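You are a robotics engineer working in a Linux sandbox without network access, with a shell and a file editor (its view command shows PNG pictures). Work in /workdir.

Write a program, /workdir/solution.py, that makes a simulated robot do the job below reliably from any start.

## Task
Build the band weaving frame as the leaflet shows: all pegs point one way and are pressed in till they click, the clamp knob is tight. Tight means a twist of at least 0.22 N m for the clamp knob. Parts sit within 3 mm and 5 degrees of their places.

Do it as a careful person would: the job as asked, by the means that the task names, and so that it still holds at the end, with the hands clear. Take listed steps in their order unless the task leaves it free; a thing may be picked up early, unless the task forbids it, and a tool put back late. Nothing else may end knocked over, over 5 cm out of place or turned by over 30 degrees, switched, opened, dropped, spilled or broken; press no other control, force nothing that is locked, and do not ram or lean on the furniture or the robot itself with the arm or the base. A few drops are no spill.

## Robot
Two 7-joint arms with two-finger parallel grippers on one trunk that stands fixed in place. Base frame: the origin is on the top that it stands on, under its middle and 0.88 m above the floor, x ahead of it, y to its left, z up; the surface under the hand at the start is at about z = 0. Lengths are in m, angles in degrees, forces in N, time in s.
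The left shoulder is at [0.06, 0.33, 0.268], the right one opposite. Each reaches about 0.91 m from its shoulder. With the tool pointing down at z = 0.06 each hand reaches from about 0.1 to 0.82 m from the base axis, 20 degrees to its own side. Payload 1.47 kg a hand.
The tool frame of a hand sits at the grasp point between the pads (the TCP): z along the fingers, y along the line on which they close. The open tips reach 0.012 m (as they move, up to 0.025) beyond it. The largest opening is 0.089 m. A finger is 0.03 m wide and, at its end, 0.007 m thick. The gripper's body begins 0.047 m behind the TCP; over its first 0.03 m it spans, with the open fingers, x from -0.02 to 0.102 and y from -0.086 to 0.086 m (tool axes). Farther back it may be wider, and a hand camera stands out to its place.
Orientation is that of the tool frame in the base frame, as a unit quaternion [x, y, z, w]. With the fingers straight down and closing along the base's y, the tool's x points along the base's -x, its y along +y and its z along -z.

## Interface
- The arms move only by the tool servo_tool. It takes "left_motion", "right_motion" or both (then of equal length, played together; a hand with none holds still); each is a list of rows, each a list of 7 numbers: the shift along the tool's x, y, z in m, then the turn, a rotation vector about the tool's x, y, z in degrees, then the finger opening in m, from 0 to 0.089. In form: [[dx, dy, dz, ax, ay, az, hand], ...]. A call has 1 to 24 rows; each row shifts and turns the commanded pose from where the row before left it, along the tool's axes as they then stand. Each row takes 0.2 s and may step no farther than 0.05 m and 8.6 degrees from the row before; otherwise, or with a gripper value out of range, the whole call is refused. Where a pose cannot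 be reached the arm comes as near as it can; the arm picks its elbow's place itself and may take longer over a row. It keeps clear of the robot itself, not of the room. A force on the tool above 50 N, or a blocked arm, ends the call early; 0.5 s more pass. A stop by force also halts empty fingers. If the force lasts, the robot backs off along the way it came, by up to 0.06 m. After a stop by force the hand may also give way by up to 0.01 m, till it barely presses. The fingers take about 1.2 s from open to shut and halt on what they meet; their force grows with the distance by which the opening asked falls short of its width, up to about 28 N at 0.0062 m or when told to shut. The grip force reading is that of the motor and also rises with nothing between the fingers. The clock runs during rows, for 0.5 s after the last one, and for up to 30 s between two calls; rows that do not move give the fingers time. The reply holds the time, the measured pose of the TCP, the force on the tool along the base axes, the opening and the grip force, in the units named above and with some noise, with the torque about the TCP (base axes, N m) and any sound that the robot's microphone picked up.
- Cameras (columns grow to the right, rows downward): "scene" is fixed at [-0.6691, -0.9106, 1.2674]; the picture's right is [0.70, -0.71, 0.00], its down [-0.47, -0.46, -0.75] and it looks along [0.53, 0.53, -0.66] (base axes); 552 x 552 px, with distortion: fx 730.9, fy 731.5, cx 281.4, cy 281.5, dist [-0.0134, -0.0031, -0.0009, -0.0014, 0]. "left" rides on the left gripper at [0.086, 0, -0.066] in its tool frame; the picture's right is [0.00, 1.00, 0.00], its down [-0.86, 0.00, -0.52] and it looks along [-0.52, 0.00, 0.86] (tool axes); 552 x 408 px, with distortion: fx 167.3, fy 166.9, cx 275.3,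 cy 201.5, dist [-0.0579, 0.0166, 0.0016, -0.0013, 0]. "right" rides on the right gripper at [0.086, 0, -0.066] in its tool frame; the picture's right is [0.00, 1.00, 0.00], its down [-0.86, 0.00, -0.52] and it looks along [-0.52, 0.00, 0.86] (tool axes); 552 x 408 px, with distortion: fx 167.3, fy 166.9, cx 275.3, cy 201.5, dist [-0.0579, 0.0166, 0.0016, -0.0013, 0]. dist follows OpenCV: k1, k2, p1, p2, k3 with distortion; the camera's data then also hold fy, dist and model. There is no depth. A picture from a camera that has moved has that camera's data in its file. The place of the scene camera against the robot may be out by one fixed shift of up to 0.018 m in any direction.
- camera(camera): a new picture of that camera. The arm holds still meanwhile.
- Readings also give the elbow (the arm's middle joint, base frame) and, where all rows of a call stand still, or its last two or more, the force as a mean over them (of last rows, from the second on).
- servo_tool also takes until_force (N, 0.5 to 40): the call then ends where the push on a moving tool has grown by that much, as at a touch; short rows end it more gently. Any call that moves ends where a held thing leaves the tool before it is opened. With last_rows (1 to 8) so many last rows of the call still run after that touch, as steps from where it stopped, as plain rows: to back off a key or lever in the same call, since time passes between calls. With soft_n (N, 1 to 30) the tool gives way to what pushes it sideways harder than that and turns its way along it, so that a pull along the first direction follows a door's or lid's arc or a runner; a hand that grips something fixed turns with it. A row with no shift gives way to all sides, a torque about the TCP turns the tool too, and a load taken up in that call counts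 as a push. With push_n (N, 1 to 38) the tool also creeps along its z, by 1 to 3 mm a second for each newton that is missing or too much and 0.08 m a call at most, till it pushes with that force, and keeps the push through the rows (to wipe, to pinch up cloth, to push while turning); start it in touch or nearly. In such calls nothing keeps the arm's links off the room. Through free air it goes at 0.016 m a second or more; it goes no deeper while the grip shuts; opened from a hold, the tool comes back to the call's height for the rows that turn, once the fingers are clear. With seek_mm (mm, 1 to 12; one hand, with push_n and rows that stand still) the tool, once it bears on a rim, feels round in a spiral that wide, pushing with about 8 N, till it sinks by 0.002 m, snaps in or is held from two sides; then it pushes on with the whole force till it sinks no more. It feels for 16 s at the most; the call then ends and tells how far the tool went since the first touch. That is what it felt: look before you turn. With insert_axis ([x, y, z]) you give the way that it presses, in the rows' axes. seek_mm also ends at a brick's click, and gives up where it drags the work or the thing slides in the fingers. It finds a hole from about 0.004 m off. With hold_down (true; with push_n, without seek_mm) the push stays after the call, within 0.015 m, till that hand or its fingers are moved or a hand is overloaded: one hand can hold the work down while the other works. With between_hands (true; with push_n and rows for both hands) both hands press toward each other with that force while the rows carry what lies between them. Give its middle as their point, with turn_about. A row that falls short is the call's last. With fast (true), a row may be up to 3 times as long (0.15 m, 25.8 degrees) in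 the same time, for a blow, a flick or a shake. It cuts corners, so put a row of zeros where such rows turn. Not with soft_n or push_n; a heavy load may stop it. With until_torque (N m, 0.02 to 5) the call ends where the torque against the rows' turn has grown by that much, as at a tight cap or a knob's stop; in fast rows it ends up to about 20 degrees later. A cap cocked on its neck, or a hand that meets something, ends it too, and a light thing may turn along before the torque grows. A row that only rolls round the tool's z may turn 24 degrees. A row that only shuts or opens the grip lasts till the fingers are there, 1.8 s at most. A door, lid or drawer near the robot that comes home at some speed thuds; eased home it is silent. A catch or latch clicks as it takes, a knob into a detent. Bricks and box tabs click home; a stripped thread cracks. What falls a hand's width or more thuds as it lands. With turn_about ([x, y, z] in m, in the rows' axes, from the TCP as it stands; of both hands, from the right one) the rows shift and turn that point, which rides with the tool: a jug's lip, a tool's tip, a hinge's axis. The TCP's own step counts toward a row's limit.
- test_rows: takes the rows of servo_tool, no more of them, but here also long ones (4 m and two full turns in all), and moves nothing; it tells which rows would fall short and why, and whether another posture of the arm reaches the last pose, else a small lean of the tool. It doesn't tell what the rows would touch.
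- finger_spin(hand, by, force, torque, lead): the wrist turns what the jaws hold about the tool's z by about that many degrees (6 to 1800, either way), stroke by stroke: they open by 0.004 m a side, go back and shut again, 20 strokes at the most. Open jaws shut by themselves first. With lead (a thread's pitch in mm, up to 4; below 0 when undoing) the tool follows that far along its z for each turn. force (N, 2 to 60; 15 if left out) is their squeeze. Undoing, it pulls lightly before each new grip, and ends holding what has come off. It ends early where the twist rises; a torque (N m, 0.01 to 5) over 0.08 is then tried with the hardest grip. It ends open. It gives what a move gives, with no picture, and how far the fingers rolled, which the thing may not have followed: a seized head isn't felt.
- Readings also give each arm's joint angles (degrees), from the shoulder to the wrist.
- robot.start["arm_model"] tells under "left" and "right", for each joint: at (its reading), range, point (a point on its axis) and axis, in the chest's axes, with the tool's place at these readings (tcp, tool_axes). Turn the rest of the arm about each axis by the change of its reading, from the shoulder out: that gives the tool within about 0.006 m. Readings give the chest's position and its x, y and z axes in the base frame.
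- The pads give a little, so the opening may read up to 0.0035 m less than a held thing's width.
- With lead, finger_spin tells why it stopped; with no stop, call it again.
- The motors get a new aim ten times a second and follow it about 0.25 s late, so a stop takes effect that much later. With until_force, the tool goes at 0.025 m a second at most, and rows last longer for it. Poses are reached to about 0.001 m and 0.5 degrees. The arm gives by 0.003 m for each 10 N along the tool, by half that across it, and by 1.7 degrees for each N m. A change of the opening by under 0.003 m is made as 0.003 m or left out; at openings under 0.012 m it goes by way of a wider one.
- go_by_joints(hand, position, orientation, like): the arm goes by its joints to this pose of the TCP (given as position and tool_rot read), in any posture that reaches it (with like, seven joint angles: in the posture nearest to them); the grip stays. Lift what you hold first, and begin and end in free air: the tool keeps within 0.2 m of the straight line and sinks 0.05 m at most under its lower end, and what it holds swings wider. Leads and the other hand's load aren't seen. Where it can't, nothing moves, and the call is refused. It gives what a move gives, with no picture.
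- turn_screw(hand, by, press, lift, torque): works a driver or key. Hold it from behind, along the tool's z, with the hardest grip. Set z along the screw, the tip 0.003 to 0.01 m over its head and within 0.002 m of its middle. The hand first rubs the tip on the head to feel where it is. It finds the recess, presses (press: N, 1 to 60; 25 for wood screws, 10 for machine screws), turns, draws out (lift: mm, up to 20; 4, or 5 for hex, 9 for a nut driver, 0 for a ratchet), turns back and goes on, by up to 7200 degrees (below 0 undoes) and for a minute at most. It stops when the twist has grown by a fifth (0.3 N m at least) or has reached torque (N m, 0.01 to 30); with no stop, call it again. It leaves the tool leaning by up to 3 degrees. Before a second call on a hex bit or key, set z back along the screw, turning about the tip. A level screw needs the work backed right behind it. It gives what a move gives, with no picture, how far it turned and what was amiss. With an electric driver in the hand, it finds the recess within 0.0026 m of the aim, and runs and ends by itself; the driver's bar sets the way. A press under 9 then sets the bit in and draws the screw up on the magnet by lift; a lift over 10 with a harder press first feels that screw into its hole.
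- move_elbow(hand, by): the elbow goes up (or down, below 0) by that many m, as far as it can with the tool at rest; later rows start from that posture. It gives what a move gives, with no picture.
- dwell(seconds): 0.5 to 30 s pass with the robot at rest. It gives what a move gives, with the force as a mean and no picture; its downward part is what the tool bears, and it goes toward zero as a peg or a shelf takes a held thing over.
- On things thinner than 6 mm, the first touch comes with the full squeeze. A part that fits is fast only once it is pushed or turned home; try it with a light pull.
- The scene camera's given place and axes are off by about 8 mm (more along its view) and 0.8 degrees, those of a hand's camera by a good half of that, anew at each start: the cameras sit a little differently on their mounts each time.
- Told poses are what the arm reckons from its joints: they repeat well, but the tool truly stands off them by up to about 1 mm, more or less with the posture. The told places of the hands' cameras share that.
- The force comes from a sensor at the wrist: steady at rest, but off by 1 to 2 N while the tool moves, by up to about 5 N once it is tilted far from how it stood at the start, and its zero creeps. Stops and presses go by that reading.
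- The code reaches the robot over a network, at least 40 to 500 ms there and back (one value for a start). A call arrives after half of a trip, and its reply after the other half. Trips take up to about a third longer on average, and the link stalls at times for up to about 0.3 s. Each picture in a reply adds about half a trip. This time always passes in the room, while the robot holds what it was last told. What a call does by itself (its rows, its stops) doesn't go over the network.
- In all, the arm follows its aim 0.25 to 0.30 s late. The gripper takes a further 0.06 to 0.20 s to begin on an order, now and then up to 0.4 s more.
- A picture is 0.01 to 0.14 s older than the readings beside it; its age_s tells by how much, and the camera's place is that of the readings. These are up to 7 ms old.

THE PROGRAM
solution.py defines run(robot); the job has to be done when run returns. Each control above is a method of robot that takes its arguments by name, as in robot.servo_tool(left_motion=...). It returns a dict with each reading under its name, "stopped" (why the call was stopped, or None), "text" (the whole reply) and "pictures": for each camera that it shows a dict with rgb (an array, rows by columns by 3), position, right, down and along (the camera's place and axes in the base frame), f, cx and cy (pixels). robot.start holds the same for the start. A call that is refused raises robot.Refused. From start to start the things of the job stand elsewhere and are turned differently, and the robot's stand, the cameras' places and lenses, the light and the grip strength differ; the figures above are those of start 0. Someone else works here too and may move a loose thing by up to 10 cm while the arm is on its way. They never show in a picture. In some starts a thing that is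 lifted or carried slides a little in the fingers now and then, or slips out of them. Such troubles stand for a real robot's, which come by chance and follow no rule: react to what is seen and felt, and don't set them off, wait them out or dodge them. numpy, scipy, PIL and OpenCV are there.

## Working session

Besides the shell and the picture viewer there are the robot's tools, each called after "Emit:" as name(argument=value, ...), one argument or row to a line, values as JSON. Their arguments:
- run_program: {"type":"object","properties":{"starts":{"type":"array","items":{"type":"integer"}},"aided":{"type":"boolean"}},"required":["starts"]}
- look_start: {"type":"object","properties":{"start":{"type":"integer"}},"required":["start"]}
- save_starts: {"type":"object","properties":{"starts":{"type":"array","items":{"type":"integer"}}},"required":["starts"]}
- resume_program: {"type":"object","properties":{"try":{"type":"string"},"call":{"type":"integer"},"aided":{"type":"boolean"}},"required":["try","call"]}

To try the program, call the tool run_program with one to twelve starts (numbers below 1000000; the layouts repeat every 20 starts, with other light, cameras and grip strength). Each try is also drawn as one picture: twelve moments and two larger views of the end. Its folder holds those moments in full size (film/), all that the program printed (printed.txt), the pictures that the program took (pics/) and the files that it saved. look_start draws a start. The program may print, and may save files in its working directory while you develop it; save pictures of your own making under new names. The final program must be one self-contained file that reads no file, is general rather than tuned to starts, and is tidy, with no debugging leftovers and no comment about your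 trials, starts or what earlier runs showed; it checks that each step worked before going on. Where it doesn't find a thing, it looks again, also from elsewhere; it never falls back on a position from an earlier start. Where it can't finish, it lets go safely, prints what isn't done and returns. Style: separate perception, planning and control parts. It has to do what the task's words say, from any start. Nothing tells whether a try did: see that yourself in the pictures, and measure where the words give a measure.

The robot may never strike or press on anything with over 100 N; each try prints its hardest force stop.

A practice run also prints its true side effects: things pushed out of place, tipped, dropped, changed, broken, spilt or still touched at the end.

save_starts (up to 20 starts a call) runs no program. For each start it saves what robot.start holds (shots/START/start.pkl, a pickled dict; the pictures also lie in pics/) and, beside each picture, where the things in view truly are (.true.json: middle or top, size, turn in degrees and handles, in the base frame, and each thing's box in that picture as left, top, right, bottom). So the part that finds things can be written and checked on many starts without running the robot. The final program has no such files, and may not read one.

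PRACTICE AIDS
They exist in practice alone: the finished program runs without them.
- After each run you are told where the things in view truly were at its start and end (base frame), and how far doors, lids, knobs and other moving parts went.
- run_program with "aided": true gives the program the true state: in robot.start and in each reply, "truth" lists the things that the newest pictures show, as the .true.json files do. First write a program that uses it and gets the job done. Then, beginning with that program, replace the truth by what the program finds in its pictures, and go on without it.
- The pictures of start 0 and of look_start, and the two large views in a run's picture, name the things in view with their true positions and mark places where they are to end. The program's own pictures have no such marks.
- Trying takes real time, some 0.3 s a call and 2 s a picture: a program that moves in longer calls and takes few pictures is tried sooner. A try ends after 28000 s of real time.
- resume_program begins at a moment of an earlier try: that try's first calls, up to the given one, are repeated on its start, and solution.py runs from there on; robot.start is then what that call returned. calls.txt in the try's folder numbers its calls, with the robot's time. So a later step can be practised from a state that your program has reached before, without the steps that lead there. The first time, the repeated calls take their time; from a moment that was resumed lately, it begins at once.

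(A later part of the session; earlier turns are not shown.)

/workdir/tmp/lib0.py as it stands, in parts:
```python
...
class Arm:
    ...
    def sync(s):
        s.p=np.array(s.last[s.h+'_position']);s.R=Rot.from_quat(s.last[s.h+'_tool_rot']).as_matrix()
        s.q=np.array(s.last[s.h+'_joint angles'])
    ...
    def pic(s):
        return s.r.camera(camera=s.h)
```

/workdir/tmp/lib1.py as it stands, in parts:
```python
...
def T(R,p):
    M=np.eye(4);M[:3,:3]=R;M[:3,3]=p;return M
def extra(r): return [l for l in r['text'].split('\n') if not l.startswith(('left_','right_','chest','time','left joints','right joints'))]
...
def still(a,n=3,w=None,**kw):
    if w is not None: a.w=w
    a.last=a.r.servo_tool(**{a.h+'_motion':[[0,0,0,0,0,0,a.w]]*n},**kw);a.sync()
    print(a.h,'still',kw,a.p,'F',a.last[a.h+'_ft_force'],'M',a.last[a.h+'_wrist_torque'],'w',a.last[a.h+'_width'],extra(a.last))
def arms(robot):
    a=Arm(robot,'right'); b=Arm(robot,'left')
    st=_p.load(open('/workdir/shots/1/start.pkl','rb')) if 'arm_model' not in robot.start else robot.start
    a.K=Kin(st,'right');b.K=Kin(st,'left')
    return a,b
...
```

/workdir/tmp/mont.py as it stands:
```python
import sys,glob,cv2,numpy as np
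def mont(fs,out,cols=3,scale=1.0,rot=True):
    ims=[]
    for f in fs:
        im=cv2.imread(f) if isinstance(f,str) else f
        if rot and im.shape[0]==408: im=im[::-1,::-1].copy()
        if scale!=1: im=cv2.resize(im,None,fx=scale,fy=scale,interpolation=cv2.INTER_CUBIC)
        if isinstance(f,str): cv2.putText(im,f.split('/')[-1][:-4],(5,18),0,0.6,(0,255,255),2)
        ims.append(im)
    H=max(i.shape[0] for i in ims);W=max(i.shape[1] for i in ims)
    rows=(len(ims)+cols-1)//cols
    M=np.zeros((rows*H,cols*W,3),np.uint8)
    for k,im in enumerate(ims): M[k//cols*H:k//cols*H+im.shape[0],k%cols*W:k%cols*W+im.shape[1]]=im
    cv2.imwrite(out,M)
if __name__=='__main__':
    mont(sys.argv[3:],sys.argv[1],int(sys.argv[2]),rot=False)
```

```bash
cd /workdir; d=$(ls -d runs/* | tail -1); grep -v '^ j' $d/printed.txt | cut -c1-200 | head -12; python3 tmp/mont.py tmp/a.png 3 $(ls $d/pics/*.png | tail -6)
```

```text
[ 0.2888 -0.1301  0.374 ] [ 26.5 -30.8  33.9 124.8 154.7 -59.5  69. ]
{'name': 'weaving frame base', 'centre': [0.298, -0.021, 0.053], 'size': [0.32, 0.13, 0.106], 'yaw': -91.0, 'tilt': 0, 'foot_top_z': [0.0, 0.106]}
{'name': 'tall frame post', 'centre': [0.339, -0.136, 0.137], 'size': [0.036, 0.215, 0.02], 'yaw': -91.0, 'tilt': 90, 'foot_top_z': [0.029, 0.244]}
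left -> [0.3239 0.4267 0.0773] err [ 0.1  0.6 -0.1] 0.25 stop None [-25.3, -26.9, 6.0, 173.7, 14.5, 24.0, 148.5] F [-0.1, 0.2, 0.5] w 0.0315
left -> [0.3239 0.4267 0.0373] err [-0.4 -0.   0.2] 0.16 stop None [-20.9, -14.5, 3.5, 174.4, 19.4, 11.0, 144.6] F [0.1, -0.2, 0.5] w 0.0315
left still {} [0.3235 0.4266 0.0375] F [-0.1, -0.2, 0.7] M [-0.01, 0.03, -0.01] w 0.0155 []
left -> [0.3235 0.4266 0.2375] err [ 0.2  0.4 -0.2] 0.0 stop None [-28.9, -48.5, 5.1, 156.5, 8.8, 62.9, 152.2] F [0.0, -0.1, 0.1] w 0.0155
left -> [ 0.2563 -0.1356  0.218 ] err [0.  0.1 0.7] 0.1 stop None [58.2, 4.9, 13.0, 114.0, -12.4, 58.4, -103.2] F [-0.2, 0.2, 0.6] w 0.0155
left -> [ 0.2703 -0.1356  0.098 ] err [ 0.3  0.5 -0.1] 0.06 stop None [57.1, 15.9, 11.8, 121.2, -19.2, 41.0, -97.8] F [-0.1, 0.1, 0.6] w 0.0155
right -> [ 0.3861 -0.1505  0.1067] err [-0.3 -0.5  0.3] 0.11 stop None [9.5, 9.0, -2.3, 133.3, 42.4, 69.3, 35.1] F [0.0, -1.0, 1.1] w 0.0
right -> [ 0.3561 -0.1505  0.1067] err [11.9 -0.9  0.4] 0.0 stop stopped in row 11 (right hand): the force on the tool changed by as much as was asked; the commanded pose now lies on the row's line, a
right still {} [ 0.3681 -0.1514  0.1071] F [0.0, -1.0, 1.1] M [0.07, -0.07, -0.09] w 0.0 []
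```

View /workdir/tmp/a.png

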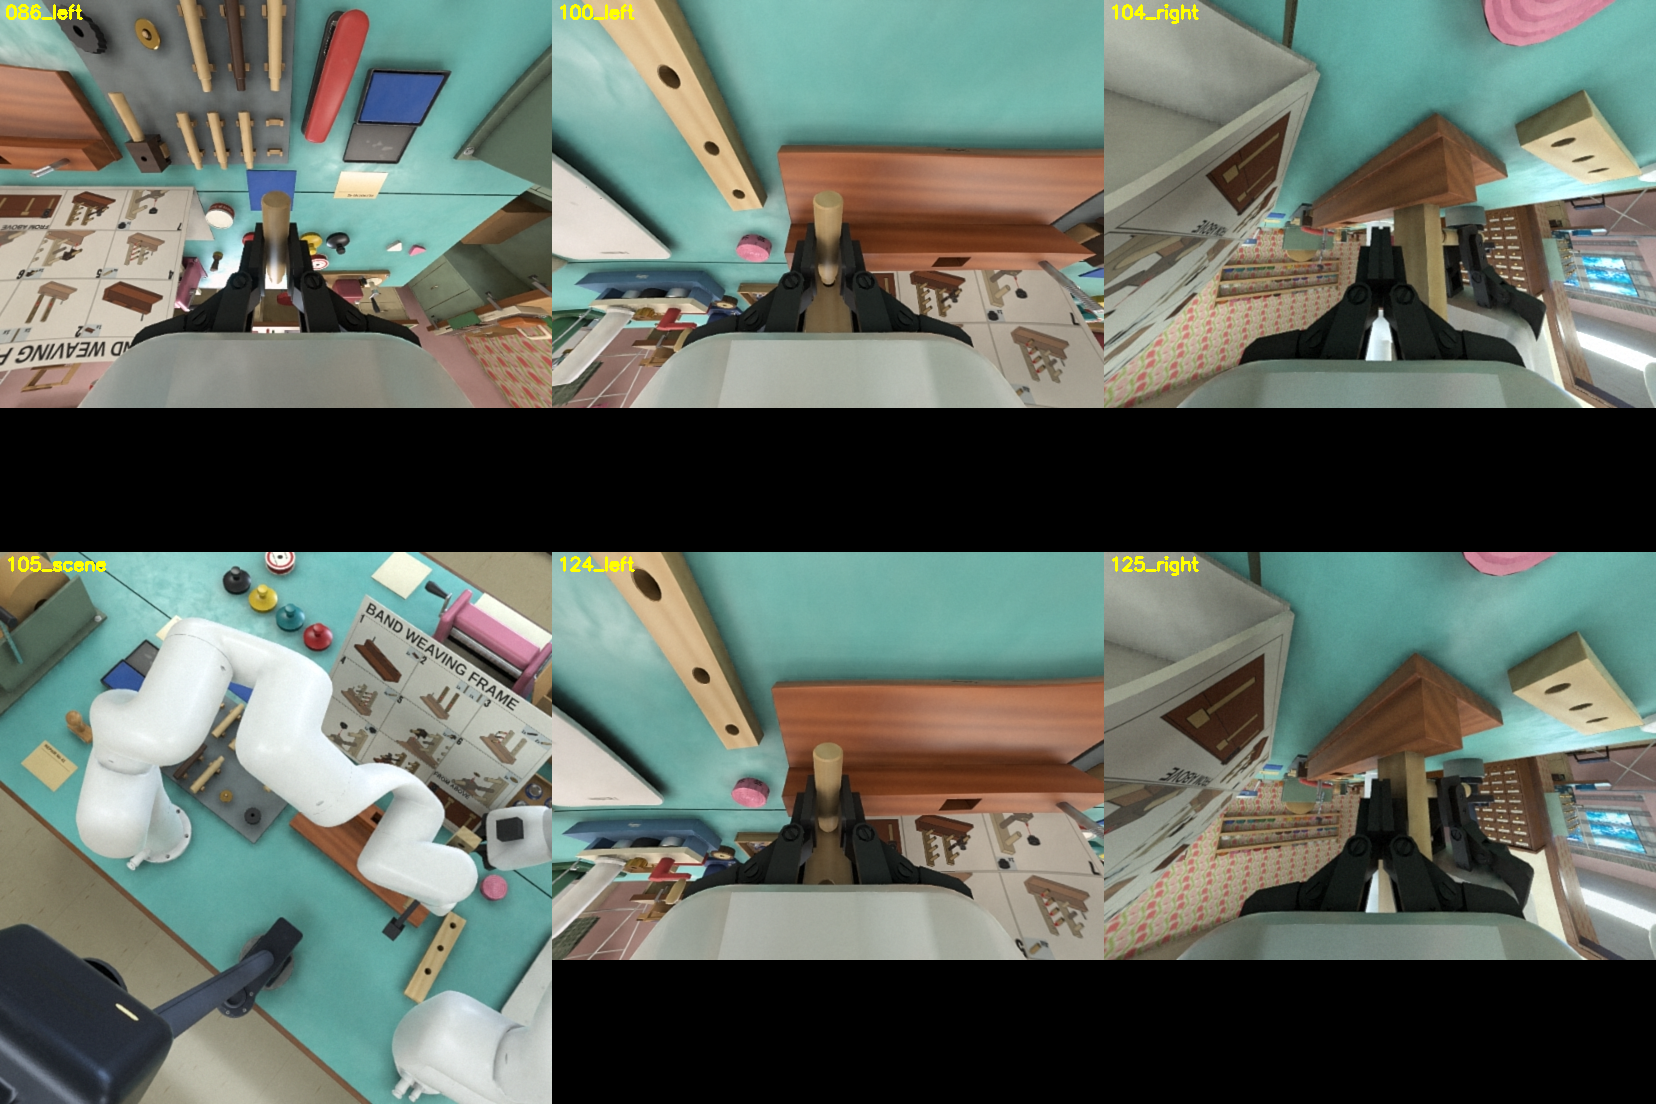

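```bash
cd /workdir; ls; ls tmp src runs; cat solution.py
```

```text
pics
runs
shots
solution.py
src
start0
tmp
runs:
002_start4
003_start1
004_start1
005_start1
006_start1
007_start1
008_start1
009_start1
010_start1

src:

tmp:
a.png
b.png
c.png
geo.py
k1.py
k2.py
kin.py
lay.py
leaf.png
lib0.py
lib1.py
m1.py
m2.py
m3.py
m_left0.png
m_left1.png
m_right0.png
m_right1.png
m_scene0.png
m_scene1.png
m_scene2.png
m_scene3.png
meas.py
mont.py
p1.pkl
p2.pkl
p3.pkl
import numpy as np
from scipy.spatial.transform import Rotation as Rot
def skew(a): return np.array([[0,-a[2],a[1]],[a[2],0,-a[0]],[-a[1],a[0],0]])
class Kin:
    def __init__(s,start,hand):
        m=start['arm_model'][hand]; C=np.array(start['chest axes']).T; o=np.array(start['chest position'])
        s.at=np.radians(m['at']); s.lim=np.radians(m['range'])
        s.pt=np.array(m['point'])@C.T+o; s.ax=np.array(m['axis'])@C.T; s.ax/=np.linalg.norm(s.ax,axis=1,keepdims=True)
        s.tcp=np.array(m['tcp'])@C.T+o; s.R=Rot.from_matrix(C@np.array(m['tool_axes']).T).as_matrix()
        s.K=np.array([skew(a) for a in s.ax])
    def fk(s,q):
        q=np.atleast_2d(q); n=len(q); R=np.tile(np.eye(3),(n,1,1)); t=np.zeros((n,3)); P=[];A=[]
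        for j in range(7):
            P.append(R@s.pt[j]+t);A.append(R@s.ax[j])
            d=(q[:,j]-s.at[j])[:,None,None]
            R=R@(np.eye(3)+np.sin(d)*s.K[j]+(1-np.cos(d))*(s.K[j]@s.K[j]))
            t=P[-1]-R@s.pt[j]
        return R@s.tcp+t,R@s.R,np.stack(P,1),np.stack(A,1)
    def ik(s,p,R,q,it=60,margin=np.radians(2)):
        q=np.array(np.atleast_2d(q),float)
        for _ in range(it):
            pp,RR,P,A=s.fk(q)
            e=np.hstack([p-pp,0.3*Rot.from_matrix(R@RR.transpose(0,2,1)).as_rotvec()])
            if abs(e).max()<1e-4: break
            J=np.concatenate([np.cross(A,pp[:,None]-P),0.3*A],2).transpose(0,2,1)
            for k in range(2):
                dq=(J.transpose(0,2,1)@np.linalg.solve(J@J.transpose(0,2,1)+4e-4*np.eye(6),e[...,None]))[...,0]
                stuck=((q<=s.lim[:,0]+margin+1e-6)&(dq<0))|((q>=s.lim[:,1]-margin-1e-6)&(dq>0))
                J=J*~stuck[:,None,:]
            dq/=np.maximum(1,abs(dq).max(1,keepdims=True)/0.4)
            q=np.clip(q+dq,s.lim[:,0]+margin,s.lim[:,1]-margin)
        return q,abs(e).max(1)<1e-3
import numpy as np, pickle
from scipy.spatial.transform import Rotation as Rot
def RZ(a): return Rot.from_euler('z',a,degrees=True).as_matrix()
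def RY(a): return Rot.from_euler('y',a,degrees=True).as_matrix()
def RX(a): return Rot.from_euler('x',a,degrees=True).as_matrix()
R0=np.diag([1.,-1,-1])
def wrap(a): return (a+180)%360-180
def orient(h,pitch=0,roll=0):
    # h: heading of the camera side; pitch>0: fingers lean away from camera side
    return RZ(h)@RY(pitch)@RX(roll)@R0
def split(R):
    z=R[:,2]; ax=np.cross([0,0,-1.],z); s=np.linalg.norm(ax)
    t=ax/s*np.arctan2(s,-z[2]) if s>1e-9 else np.zeros(3)
    F=Rot.from_rotvec(-t).as_matrix()@R
    return t,np.degrees(np.arctan2(F[1,0],F[0,0]))
class Arm:
    def __init__(s,robot,hand):
        s.r=robot;s.h=hand;s.last=robot.start;s.w=robot.start[hand+'_width']
        s.sh=np.array([0.06,0.33 if hand=='left' else -0.33])
        s.sync()
    def sync(s):
        s.p=np.array(s.last[s.h+'_position']);s.R=Rot.from_quat(s.last[s.h+'_tool_rot']).as_matrix()
        s.q=np.array(s.last[s.h+'_joint angles'])
    def az(s,p): return np.degrees(np.arctan2(p[1]-s.sh[1],p[0]-s.sh[0]))
    def rows(s,p,R,w=None,step=0.04,ang=7.5):
        if w is None: w=s.w
        p=np.array(p,float)
        t0,h0=split(s.R);t1,h1=split(R)
        j=s.q[6]*(1 if s.h=='left' else -1)
        rel0=j+wrap(h0-s.az(s.p)-j); rel1=wrap(h1-s.az(p))
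        dh=rel1-rel0+s.az(p)-s.az(s.p)
        if abs(wrap(h1-h0))<30: dh=wrap(h1-h0)
        n=max(1,int(np.ceil(max(np.linalg.norm(p-s.p)/step,np.hypot(dh,1.3*np.degrees(np.linalg.norm(t1-t0)))/ang))))
        out=[];Rc=s.R
        for i in range(1,n+1):
            Rn=Rot.from_rotvec(t0+(t1-t0)*i/n).as_matrix()@RZ(h0+dh*i/n)@R0
            out.append([*(Rc.T@(p-s.p)/n),*Rot.from_matrix(Rc.T@Rn).as_rotvec(degrees=True),w]); Rc=Rn
        return [[float(x) for x in r] for r in out]
    def move(s,p,R=None,w=None,step=0.04,ang=7.5,hold=0,**kw):
        if R is None: R=s.R
        rows=s.rows(p,R,w,step,ang)
        rows+=[[0,0,0,0,0,0,rows[-1][6]]]*hold
        for i in range(0,len(rows),24):
            s.last=s.r.servo_tool(**{s.h+'_motion':rows[i:i+24]},**kw)
            if s.last['stopped']: break
        if w is not None: s.w=w
        s.sync()
        print(s.h,'->',np.round(p,4),'err',np.round((s.p-p)*1e3,1),round(np.degrees(Rot.from_matrix(s.R.T@R).magnitude()),2),'stop',s.last['stopped'],s.last[s.h+'_joint angles'],'F',s.last[s.h+'_ft_force'],'w',s.last[s.h+'_width'])
        return s.last
    def pic(s):
        return s.r.camera(camera=s.h)
import pickle as _p
def T(R,p):
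    M=np.eye(4);M[:3,:3]=R;M[:3,3]=p;return M
def extra(r): return [l for l in r['text'].split('\n') if not l.startswith(('left_','right_','chest','time','left joints','right joints'))]
def gbj(a,p,R,like=None):
    k=a.K;rng=np.random.default_rng(0)
    if like is None:
        q,ok=k.ik(np.array(p),R,rng.uniform(k.lim[:,0],k.lim[:,1],(300,7)),margin=np.radians(8))
        q=q[ok&(q[:,5]>0)]
        q=q[np.argmin(abs(q[:,0])*.5+abs(q[:,2])+abs(q[:,4])*.7+np.maximum(0,abs(q[:,6])-2.6)*3)]
    else:
        q,ok=k.ik(np.array(p),R,np.radians(like));q=q[0]
    q=np.degrees(q)
    a.last=a.r.go_by_joints(hand=a.h,position=list(map(float,p)),orientation=Rot.from_matrix(R).as_quat().tolist(),like=q.tolist());a.sync()
    print('gbj',np.round(p,3),q.round().tolist(),'got',a.q.round().tolist(),'err',((a.p-p)*1e3).round(1),a.last['stopped'],extra(a.last))
def still(a,n=3,w=None,**kw):
    if w is not None: a.w=w
    a.last=a.r.servo_tool(**{a.h+'_motion':[[0,0,0,0,0,0,a.w]]*n},**kw);a.sync()
    print(a.h,'still',kw,a.p,'F',a.last[a.h+'_ft_force'],'M',a.last[a.h+'_wrist_torque'],'w',a.last[a.h+'_width'],extra(a.last))
def arms(robot):
    a=Arm(robot,'right'); b=Arm(robot,'left')
    st=_p.load(open('/workdir/shots/1/start.pkl','rb')) if 'arm_model' not in robot.start else robot.start
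    a.K=Kin(st,'right');b.K=Kin(st,'left')
    return a,b
def jmove(a,q,p=None,R=None,step=40):
    q=np.array(q,float)
    if p is not None: q=np.degrees(a.K.ik(np.array(p),R,np.radians(q))[0][0])
    q0=a.q.copy();n=int(np.ceil(abs(q-q0).max()/step))
    for i in range(1,n+1):
        x=q0+(q-q0)*i/n;pp,RR,_,_=a.K.fk(np.radians(x))
        if i==n and p is not None: pp=[np.array(p)];RR=[R]
        t0=a.last['time_s']
        a.last=a.r.go_by_joints(hand=a.h,position=pp[0].tolist(),orientation=Rot.from_matrix(RR[0]).as_quat().tolist(),like=x.tolist());a.sync()
        print(' j',pp[0].round(3),x.round().tolist(),'dev',abs(a.q-x).max().round(1),a.last['stopped'],round(a.last['time_s']-t0,1))
def run(robot):
    a,b=arms(robot)
    print(a.p,a.q)
    jmove(a,a.q,[0.25,-0.25,0.42],a.R)
    jmove(a,[30,-20,0,120,0,80,30],[0.36,-0.22,0.38],orient(0))
    r=robot.camera(camera='scene'); 
    for t in r['truth']:
        if 'tall' in t['name'] or 'base' in t['name']: print(t)
    post=[t for t in r['truth'] if 'tall' in t['name']][0]
    px,py,_=post['centre']
    # peg: far row
    d=RZ(-88.95)@[0,1,0]; c=np.array([0.3292,0.4268,0.0245]); R=orient(181.05,10);g=c-d*0.003-R[:,2]*0.013
    jmove(b,[-30,-30,10,140,0,60,160],g+[0,0,0.15],R)
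    b.move(g+[0,0,0.04],R,w=0.032);b.pic()
    b.move(g,step=0.015,hold=2);still(b,6,w=0.0)
    H=c+d*0.047-b.p;assert b.last['left_width']<0.018
    b.move(b.p+[0,0,0.2],hold=2);b.pic()
    hole=np.array([px-0.01,py,0.030+0.055])
    R=orient(179.5,10);H=RZ(-1.55)@H
    jmove(b,[60,0,10,120,0,60,-120],[0.24,0.0,0.3],R,step=30)
    b.move(hole-H+[-0.02,0,0.12],R,step=0.02)
    b.move(hole-H+[-0.006,0,0],R,step=0.02,hold=3);b.pic()
    Rh=orient(-55,45)
    tip=hole+[0.02+0.012,0.0,0.004]
    p=tip-Rh[:,2]*0.025
    jmove(a,[10,0,0,120,0,100,60],p+[0.015,-0.04,0.17],Rh)
    a.move(p+[0.015,-0.0,0.0],Rh,w=0.0,step=0.015,hold=5);a.pic();robot.camera(camera='scene')
    a.move(p+[-0.015,0,0],until_force=1.5,step=0.002);still(a)
    for i in range(14):
        b.last=robot.servo_tool(left_motion=[[*(b.R.T@[0.002,0,0]).tolist(),0,0,0,0]]+[[0]*7]*3);b.sync();print(b.last['left_ft_force'],'  depth',(b.p+H-hole).round(4),b.last['right_ft_force'],extra(b.last))
        if abs(b.last['left_ft_force'][0])>25: break
    b.pic();a.pic()
```

```bash
cd /workdir; tail -25 runs/010_start1/calls.txt | cut -c1-220; tail -30 runs/010_start1/printed.txt | cut -c1-250; ls runs/010_start1/pics; cat tmp/geo.py; cat tmp/meas.py; cat tmp/lay.py
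```

```text
77 133.8 s servo_tool
78 136.4 s servo_tool
79 136.4 s camera
80 138.0 s go_by_joints
81 141.9 s servo_tool
82 142.0 s camera
83 142.1 s camera
84 144.9 s servo_tool
85 146.1 s servo_tool
86 147.5 s servo_tool
87 148.9 s servo_tool
88 150.3 s servo_tool
89 151.7 s servo_tool
90 153.0 s servo_tool
91 154.4 s servo_tool
92 155.8 s servo_tool
93 157.2 s servo_tool
94 158.5 s servo_tool
95 159.9 s servo_tool
96 161.3 s servo_tool
97 162.7 s servo_tool
98 164.1 s servo_tool
99 165.4 s servo_tool
100 165.5 s camera
101 165.6 s camera
left -> [0.3235 0.4266 0.2375] err [ 0.2  0.4 -0.2] 0.0 stop None [-28.9, -48.5, 5.1, 156.5, 8.8, 62.9, 152.2] F [0.0, -0.1, 0.1] w 0.0155
 j [0.344 0.386 0.246] [-19.0, -46.0, 5.0, 154.0, 7.0, 64.0, 123.0] dev 0.3 None 1.7
 j [0.359 0.342 0.254] [-10.0, -43.0, 6.0, 151.0, 5.0, 64.0, 93.0] dev 0.6 None 1.3
 j [0.366 0.294 0.262] [-0.0, -40.0, 6.0, 148.0, 4.0, 65.0, 63.0] dev 0.2 None 1.4
 j [0.367 0.243 0.269] [9.0, -38.0, 6.0, 145.0, 2.0, 66.0, 34.0] dev 0.3 None 1.3
 j [0.359 0.192 0.276] [19.0, -35.0, 7.0, 142.0, 0.0, 67.0, 4.0] dev 0.4 None 1.4
 j [0.343 0.14  0.283] [29.0, -32.0, 7.0, 139.0, -1.0, 68.0, -25.0] dev 0.2 None 1.3
 j [0.317 0.09  0.289] [38.0, -29.0, 7.0, 136.0, -3.0, 68.0, -55.0] dev 1.2 None 1.4
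 j [0.283 0.043 0.295] [48.0, -27.0, 7.0, 133.0, -5.0, 69.0, -84.0] dev 0.2 None 1.3
 j [0.24 0.   0.3 ] [57.0, -24.0, 8.0, 130.0, -6.0, 70.0, -114.0] dev 0.2 None 1.4
left -> [ 0.2563 -0.1356  0.218 ] err [0.  0.1 0.7] 0.1 stop None [58.2, 4.9, 13.0, 114.0, -12.4, 58.4, -103.2] F [-0.2, 0.2, 0.6] w 0.0155
left -> [ 0.2703 -0.1356  0.098 ] err [ 0.3  0.5 -0.1] 0.06 stop None [57.1, 15.9, 11.8, 121.2, -19.2, 41.0, -97.8] F [-0.1, 0.1, 0.6] w 0.0155
 j [ 0.386 -0.19   0.277] [5.0, -7.0, -6.0, 122.0, 35.0, 94.0, 48.0] dev 1.0 None 33.8
right -> [ 0.3861 -0.1505  0.1067] err [-0.3 -0.5  0.3] 0.11 stop None [9.5, 9.0, -2.3, 133.3, 42.4, 69.3, 35.1] F [0.0, -1.0, 1.1] w 0.0
right -> [ 0.3561 -0.1505  0.1067] err [11.9 -0.9  0.4] 0.0 stop stopped in row 11 (right hand): the force on the tool changed by as much as was asked; the commanded pose now lies on the row's line, as far along as the tool got [9.7, 6.2, -2.1, 137.0
right still {} [ 0.3681 -0.1514  0.1071] F [0.0, -1.0, 1.1] M [0.07, -0.07, -0.09] w 0.0 []
[-0.1, 0.0, 0.5]   depth [-0.0039  0.      0.    ] [0.1, -1.1, 1.2] []
[0.0, 0.2, 0.7]   depth [-0.0018  0.0008 -0.0002] [0.2, -1.2, 1.1] []
[-0.1, -0.1, 0.3]   depth [ 0.0001  0.0006 -0.0004] [0.0, -1.1, 0.9] []
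[-1.2, 0.3, -1.1]   depth [ 0.0019  0.0004 -0.0002] [0.8, -1.2, 1.4] []
[-3.4, 1.1, 0.1]   depth [ 0.0036  0.0003 -0.0004] [2.0, -1.9, 1.1] []
[-4.5, 1.4, 0.0]   depth [0.0045 0.     0.    ] [2.3, -1.9, 0.8] []
[-5.4, 0.9, -0.3]   depth [0.0054 0.0003 0.0002] [3.0, -1.7, 0.5] []
[-4.8, 0.4, -1.2]   depth [0.0084 0.0002 0.0003] [3.1, -1.8, 0.9] []
[-7.4, 2.8, 1.1]   depth [ 0.009  -0.0002 -0.0001] [3.5, -1.9, 0.5] []
[-8.6, 2.4, 1.2]   depth [ 0.0104 -0.0002  0.0003] [4.2, -1.6, 1.0] []
[-8.8, 2.5, 1.0]   depth [ 0.0121 -0.0002  0.0001] [5.5, -1.9, 0.4] []
[-10.0, 2.9, 0.5]   depth [ 0.0133 -0.0004  0.0005] [6.5, -1.9, 0.6] []
[-11.2, 2.7, 1.6]   depth [ 0.0139 -0.0005  0.0003] [7.4, -2.0, 0.1] []
[-12.4, 2.5, 1.6]   depth [ 0.015  -0.0006  0.0005] [9.1, -2.1, -0.5] []
073_scene.json
073_scene.png
081_left.json
081_left.png
086_left.json
086_left.png
100_left.json
100_left.png
104_right.json
104_right.png
105_scene.json
105_scene.png
124_left.json
124_left.png
125_right.json
125_right.png
import numpy as np, cv2, json
def load(path):
    j=json.load(open(path.replace('.png','.json')))
    j={k:(np.array(v) if isinstance(v,list) else v) for k,v in j.items()}
    j['rgb']=cv2.imread(path)[:,:,::-1].copy()
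    return j
def project(c,P):
    P=np.asarray(P,float); d=P-c['position']
    z=d@c['along']; x=d@c['right']/z; y=d@c['down']/z
    k1,k2,p1,p2,k3=c['dist']; r2=x*x+y*y
    s=1+k1*r2+k2*r2*r2+k3*r2**3
    xd=x*s+2*p1*x*y+p2*(r2+2*x*x); yd=y*s+p1*(r2+2*y*y)+2*p2*x*y
    return np.stack([c['f']*xd+c['cx'],c['fy']*yd+c['cy']],-1)
def ray(c,uv):
    uv=np.asarray(uv,float); sh=uv.shape
    K=np.array([[c['f'],0,c['cx']],[0,c['fy'],c['cy']],[0,0,1]])
    n=cv2.undistortPointsIter(uv.reshape(-1,1,2),K,np.array(c['dist'],float),None,None,(3,50,1e-9)).reshape(sh)
    d=n[...,:1]*c['right']+n[...,1:]*c['down']+c['along']
    return d/np.linalg.norm(d,axis=-1,keepdims=True)
def onz(c,uv,z):
    d=ray(c,uv); t=(z-c['position'][2])/d[...,2]
    return c['position']+t[...,None]*d
def tri(cs,uvs):
    A=np.zeros((3,3));b=np.zeros(3)
    for c,uv in zip(cs,uvs):
        d=ray(c,uv); M=np.eye(3)-np.outer(d,d); A+=M;b+=M@c['position']
    return np.linalg.solve(A,b)
def rectify(c,o,u,v,nu,nv,res):
    a,b=np.meshgrid(np.arange(nu)*res,np.arange(nv)*res)
    P=np.asarray(o)+a[...,None]*np.asarray(u)+b[...,None]*np.asarray(v)
    uv=project(c,P).astype(np.float32)
    bad=((P-c['position'])@c['along'])<=0.005
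    uv[bad]=-10
    return cv2.remap(c['rgb'],uv[...,0],uv[...,1],cv2.INTER_CUBIC)
import sys,glob; sys.path.insert(0,'/workdir/tmp')
from geo import *
from scipy.spatial.transform import Rotation as Rot
from scipy.optimize import least_squares
from scipy.ndimage import map_coordinates
def RZ(a): return Rot.from_euler('z',a,degrees=True).as_matrix()
def corr(c,d):
    c=dict(c); A=np.stack([c['right'],c['down'],c['along']],1)
    u,_,vt=np.linalg.svd(A);A=u@vt
    c['position']=c['position']+A@d[:3]; A=A@Rot.from_rotvec(d[3:]).as_matrix()
    c['right'],c['down'],c['along']=A.T
    return c
def seg(a,b,n=None,m=0.06):
    a=np.array(a,float);b=np.array(b,float)
    t=np.linspace(m,1-m,n or 12)[:,None]
    return a+t*(b-a),np.tile((b-a)/np.linalg.norm(b-a),(len(t),1))
def circ(c,ax,r,n=16):
    ax=np.array(ax,float); u=np.cross(ax,[0.3,0.5,0.81]);u/=np.linalg.norm(u);v=np.cross(ax,u)
    a=np.arange(n)[:,None]*2*np.pi/n
    return np.array(c)+r*(np.cos(a)*u+np.sin(a)*v),-np.sin(a)*u+np.cos(a)*v
def loop(ps,n=None): return [seg(ps[i],ps[(i+1)%len(ps)],n if n else None,0.12) for i in range(len(ps))]
def rect(x0,x1,y0,y1,z,n=None): return loop([(x0,y0,z),(x1,y0,z),(x1,y1,z),(x0,y1,z)],n)
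def boxe(lo,hi,n=10):
    o=rect(lo[0],hi[0],lo[1],hi[1],hi[2],n)+rect(lo[0],hi[0],lo[1],hi[1],lo[2],n)
    for x in (lo[0],hi[0]):
        for y in (lo[1],hi[1]): o.append(seg((x,y,lo[2]),(x,y,hi[2]),4,0.2))
    return o
def sil(a,b,r,eye,n=8):
    a=np.array(a,float);b=np.array(b,float);ax=(b-a)/np.linalg.norm(b-a)
    e=eye-a;e=e-ax*(e@ax);D=np.linalg.norm(e);e/=D;s=np.cross(ax,e);c=min(r/D,.99)
    return [seg(a+r*(c*e+k*np.sqrt(1-c*c)*s),b+r*(c*e+k*np.sqrt(1-c*c)*s),n,0.1) for k in(1,-1)]
def hidden(P,eye,boxes,eps=0.0004):
    h=np.zeros(len(P),bool);d=eye-P;d=np.where(abs(d)<1e-9,1e-9,d)
    for lo,hi in boxes:
        t0=(np.array(lo)+eps-P)/d;t1=(np.array(hi)-eps-P)/d
        a=np.minimum(t0,t1).max(1);b=np.maximum(t0,t1).min(1)
        h|=(a<b)&(b>0)&(a<1)
    return h
def gmask(uv):
    u,v=uv.T
    return (u<6)|(u>545)|(v<6)|(v>325)|((v>228)&((abs(abs(u-278)-88-(v-228)*0.62)<26+(v-228)*0.62)))
def search(img,uv,n,r):
    s=np.arange(-r-1,r+1.01,0.5)
    acc=0
    for k in(-1,0,1):
        t=np.stack([-n[:,1],n[:,0]],1)*k
        Q=uv[:,None]+t[:,None]+s[None,:,None]*n[:,None]
        acc=acc+np.stack([map_coordinates(img[...,ch],[Q[...,1],Q[...,0]],order=1,mode='nearest') for ch in range(3)],-1)/3
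    g=np.linalg.norm(acc[:,2:]-acc[:,:-2],axis=-1);s=s[1:-1]
    k=np.clip((g*np.exp(-0.5*(s/r)**2)).argmax(1),1,len(s)-2);i=np.arange(len(k))
    for _ in range(2):
        k=np.clip(k+np.sign(g[i,k+1]-g[i,k-1]).astype(int)*(np.maximum(g[i,k+1],g[i,k-1])>g[i,k]),1,len(s)-2)
    a,b,c=g[i,k-1],g[i,k],g[i,k+1]
    off=s[k]+0.25*(a-c)/np.minimum(a-2*b+c,-1e-6)
    return off,b*(b>=np.maximum(a,c))
def fit(cams,model,p,free,ranges=(8,6,4,3,2,2),minc=8,draw=None,show=()):
    # model(p,cam)-> list of (P,T,vis)
    p=dict(p)
    cal=['cx','cy','cz','rx','ry','rz']
    def cam(c,p): return corr(c,np.array([p[k] for k in cal]))
    def pts(c,p):
        cc=cam(c,p);o=model(p,cc)
        return cc,np.vstack([a[0] for a in o]),np.vstack([a[1] for a in o]),np.concatenate([a[2] for a in o])
    for r in ranges:
        obs=[]
        for c in cams:
            cc,P,T,vis=pts(c,p);uv=project(cc,P);t=project(cc,P+T*1e-4)-uv;t/=np.linalg.norm(t,axis=1,keepdims=True)+1e-12
            n=np.stack([t[:,1],-t[:,0]],1);d=P-cc['position']
            vis=vis&~gmask(uv)&(d@cc['along']>0.4*np.linalg.norm(d,axis=1))
            idx=np.nonzero(vis)[0]
            if len(idx)==0: obs.append((idx,uv[idx],n[idx]));continue
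            off,g=search(c['rgb'].astype(np.float32),uv[idx],n[idx],r)
            ok=g>minc;idx=idx[ok]
            obs.append((idx,uv[idx]+off[ok,None]*n[idx],n[idx]))
        def res(x):
            q=dict(p);q.update(zip(free,x));o=[]
            for c,(idx,m,n) in zip(cams,obs):
                cc,P,_,_=pts(c,q);o.append(((project(cc,P[idx])-m)*n).sum(1))
            return np.concatenate(o)
        s=least_squares(res,[p[k] for k in free],loss='cauchy',f_scale=r/5,x_scale='jac',max_nfev=6)
        p.update(zip(free,s.x))
    print('n',len(s.fun),'med',np.median(abs(s.fun)).round(3))
    print({k:round(float(p[k])*1e3,2) if not k.endswith('yaw') else round(float(p[k]),2) for k in free})
    if draw:
        ims=[]
        for k in show:
            c=cams[k];idx,m,n=obs[k];cc,P,T,vis=pts(c,p);uv=project(cc,P[vis])
            im=cv2.resize(c['rgb'][:330,:,::-1],None,fx=1.5,fy=1.5,interpolation=cv2.INTER_CUBIC)
            for u in uv:
                if abs(u).max()<2000: cv2.circle(im,tuple(np.round(((u+.5)*1.5-.5)*8).astype(int)),9,(255,0,0),-1,cv2.LINE_AA,3)
            ims.append(im)
        from mont import mont
        mont(ims,draw,2,rot=False)
    return p
def place(es,boxes,R,t,eye):
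    el=R.T@(eye-t)
    return [(P@R.T+t,T@R.T,~hidden(P,el,boxes)) for P,T in es]
import json,pickle
import numpy as np
def things(i):
    out=[];seen=set()
    for c in ['scene','left','right']:
        for t in json.load(open(f'/workdir/shots/{i}/pics/000_{c}.true.json'))['things']:
            k=(t['name'],tuple(t.get('centre',t.get('top',[]))))
            if k in seen: continue
            seen.add(k); out.append(t)
    return out
if __name__=='__main__':
  for i in range(20):
    s=pickle.load(open(f'shots/{i}/start.pkl','rb'))
    print('---',i,' L',s['left_position'],'R',s['right_position'],'scene',s['pictures']['scene']['position'], s['pictures']['left']['f'],s['pictures']['right']['f'])
    for t in things(i):
        if 'size' not in t: print('   ??',t); continue
        if t['name'] in('warp peg','mount board card','repair ticket','brass washer'): continue
        print('  ',t['name'],t['centre'],t['yaw'],t['tilt'])
```

View /workdir/runs/010_start1/film.png

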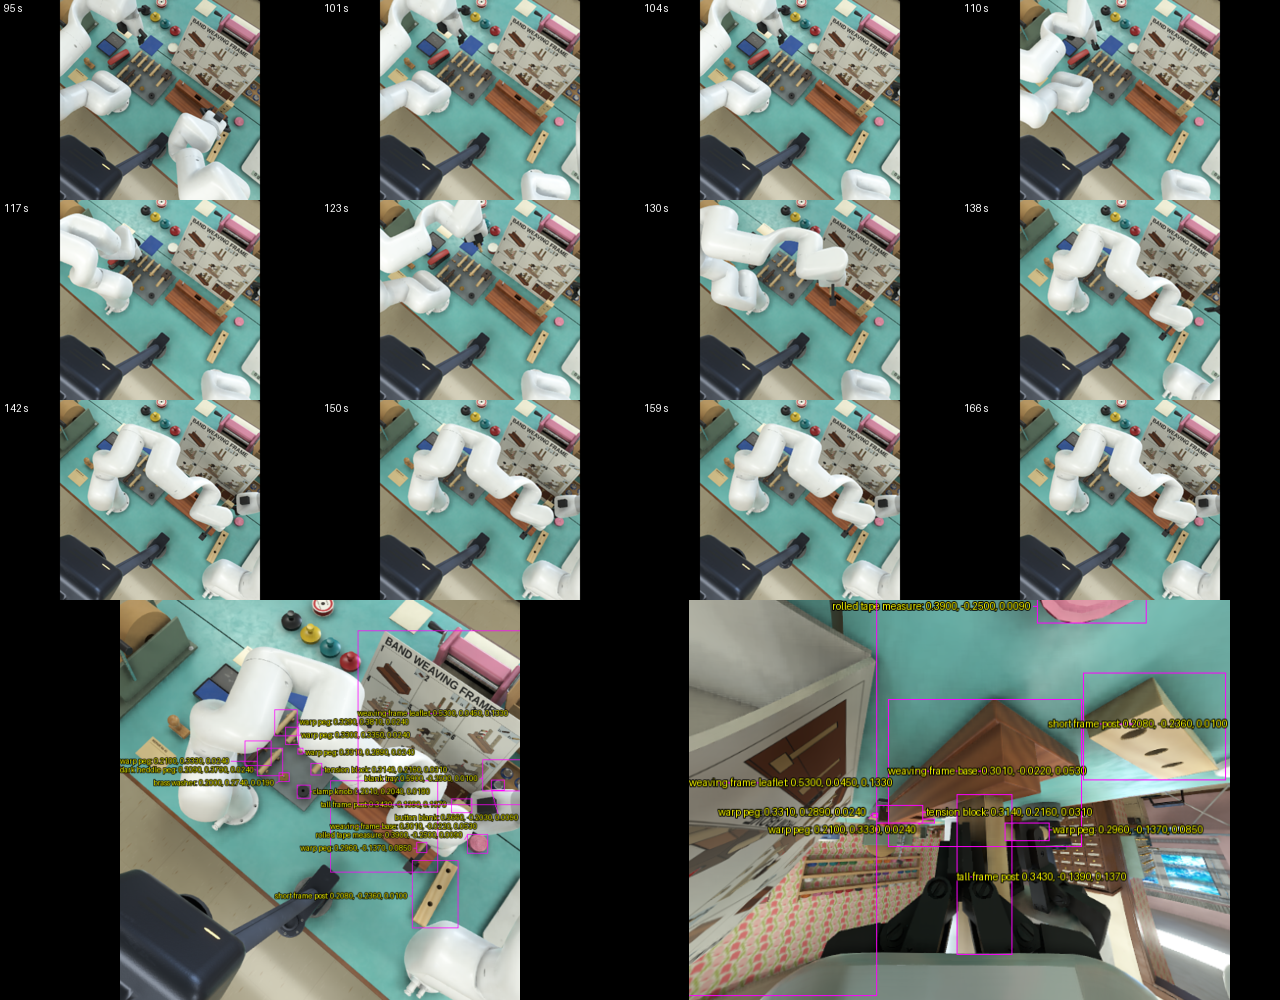

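```bash
cd /workdir; cat > tmp/exp.py <<'EOF'
def run(robot):
    a,b=arms(robot)
    a.w=0;b.w=0
    still(b,3)
    a.last=b.last;a.sync()
    for i in range(14):
        r=robot.servo_tool(left_motion=[[*(b.R.T@[0.001,0,0]).tolist(),0,0,0,0]]+[[0]*7]*3,right_motion=[[*(a.R.T@[-0.001,0,0]).tolist(),0,0,0,0]]+[[0]*7]*3);a.last=b.last=r;a.sync();b.sync()
        print(r['left_ft_force'],r['left_wrist_torque'],b.p,r['left_width'],'|',r['right_ft_force'],a.p,extra(r))
        if abs(r['left_ft_force'][0])>36 or 'click' in r['text']: break
    print(r['text'])
    b.pic();r=a.pic()
    for t in r['truth']:
        if 'tall' in t['name'] or 'base' in t['name'] or 'peg' in t['name']: print(t)
EOF
cat tmp/kin.py tmp/lib0.py tmp/lib1.py tmp/exp.py > solution.py
```

```text
(no output)
```

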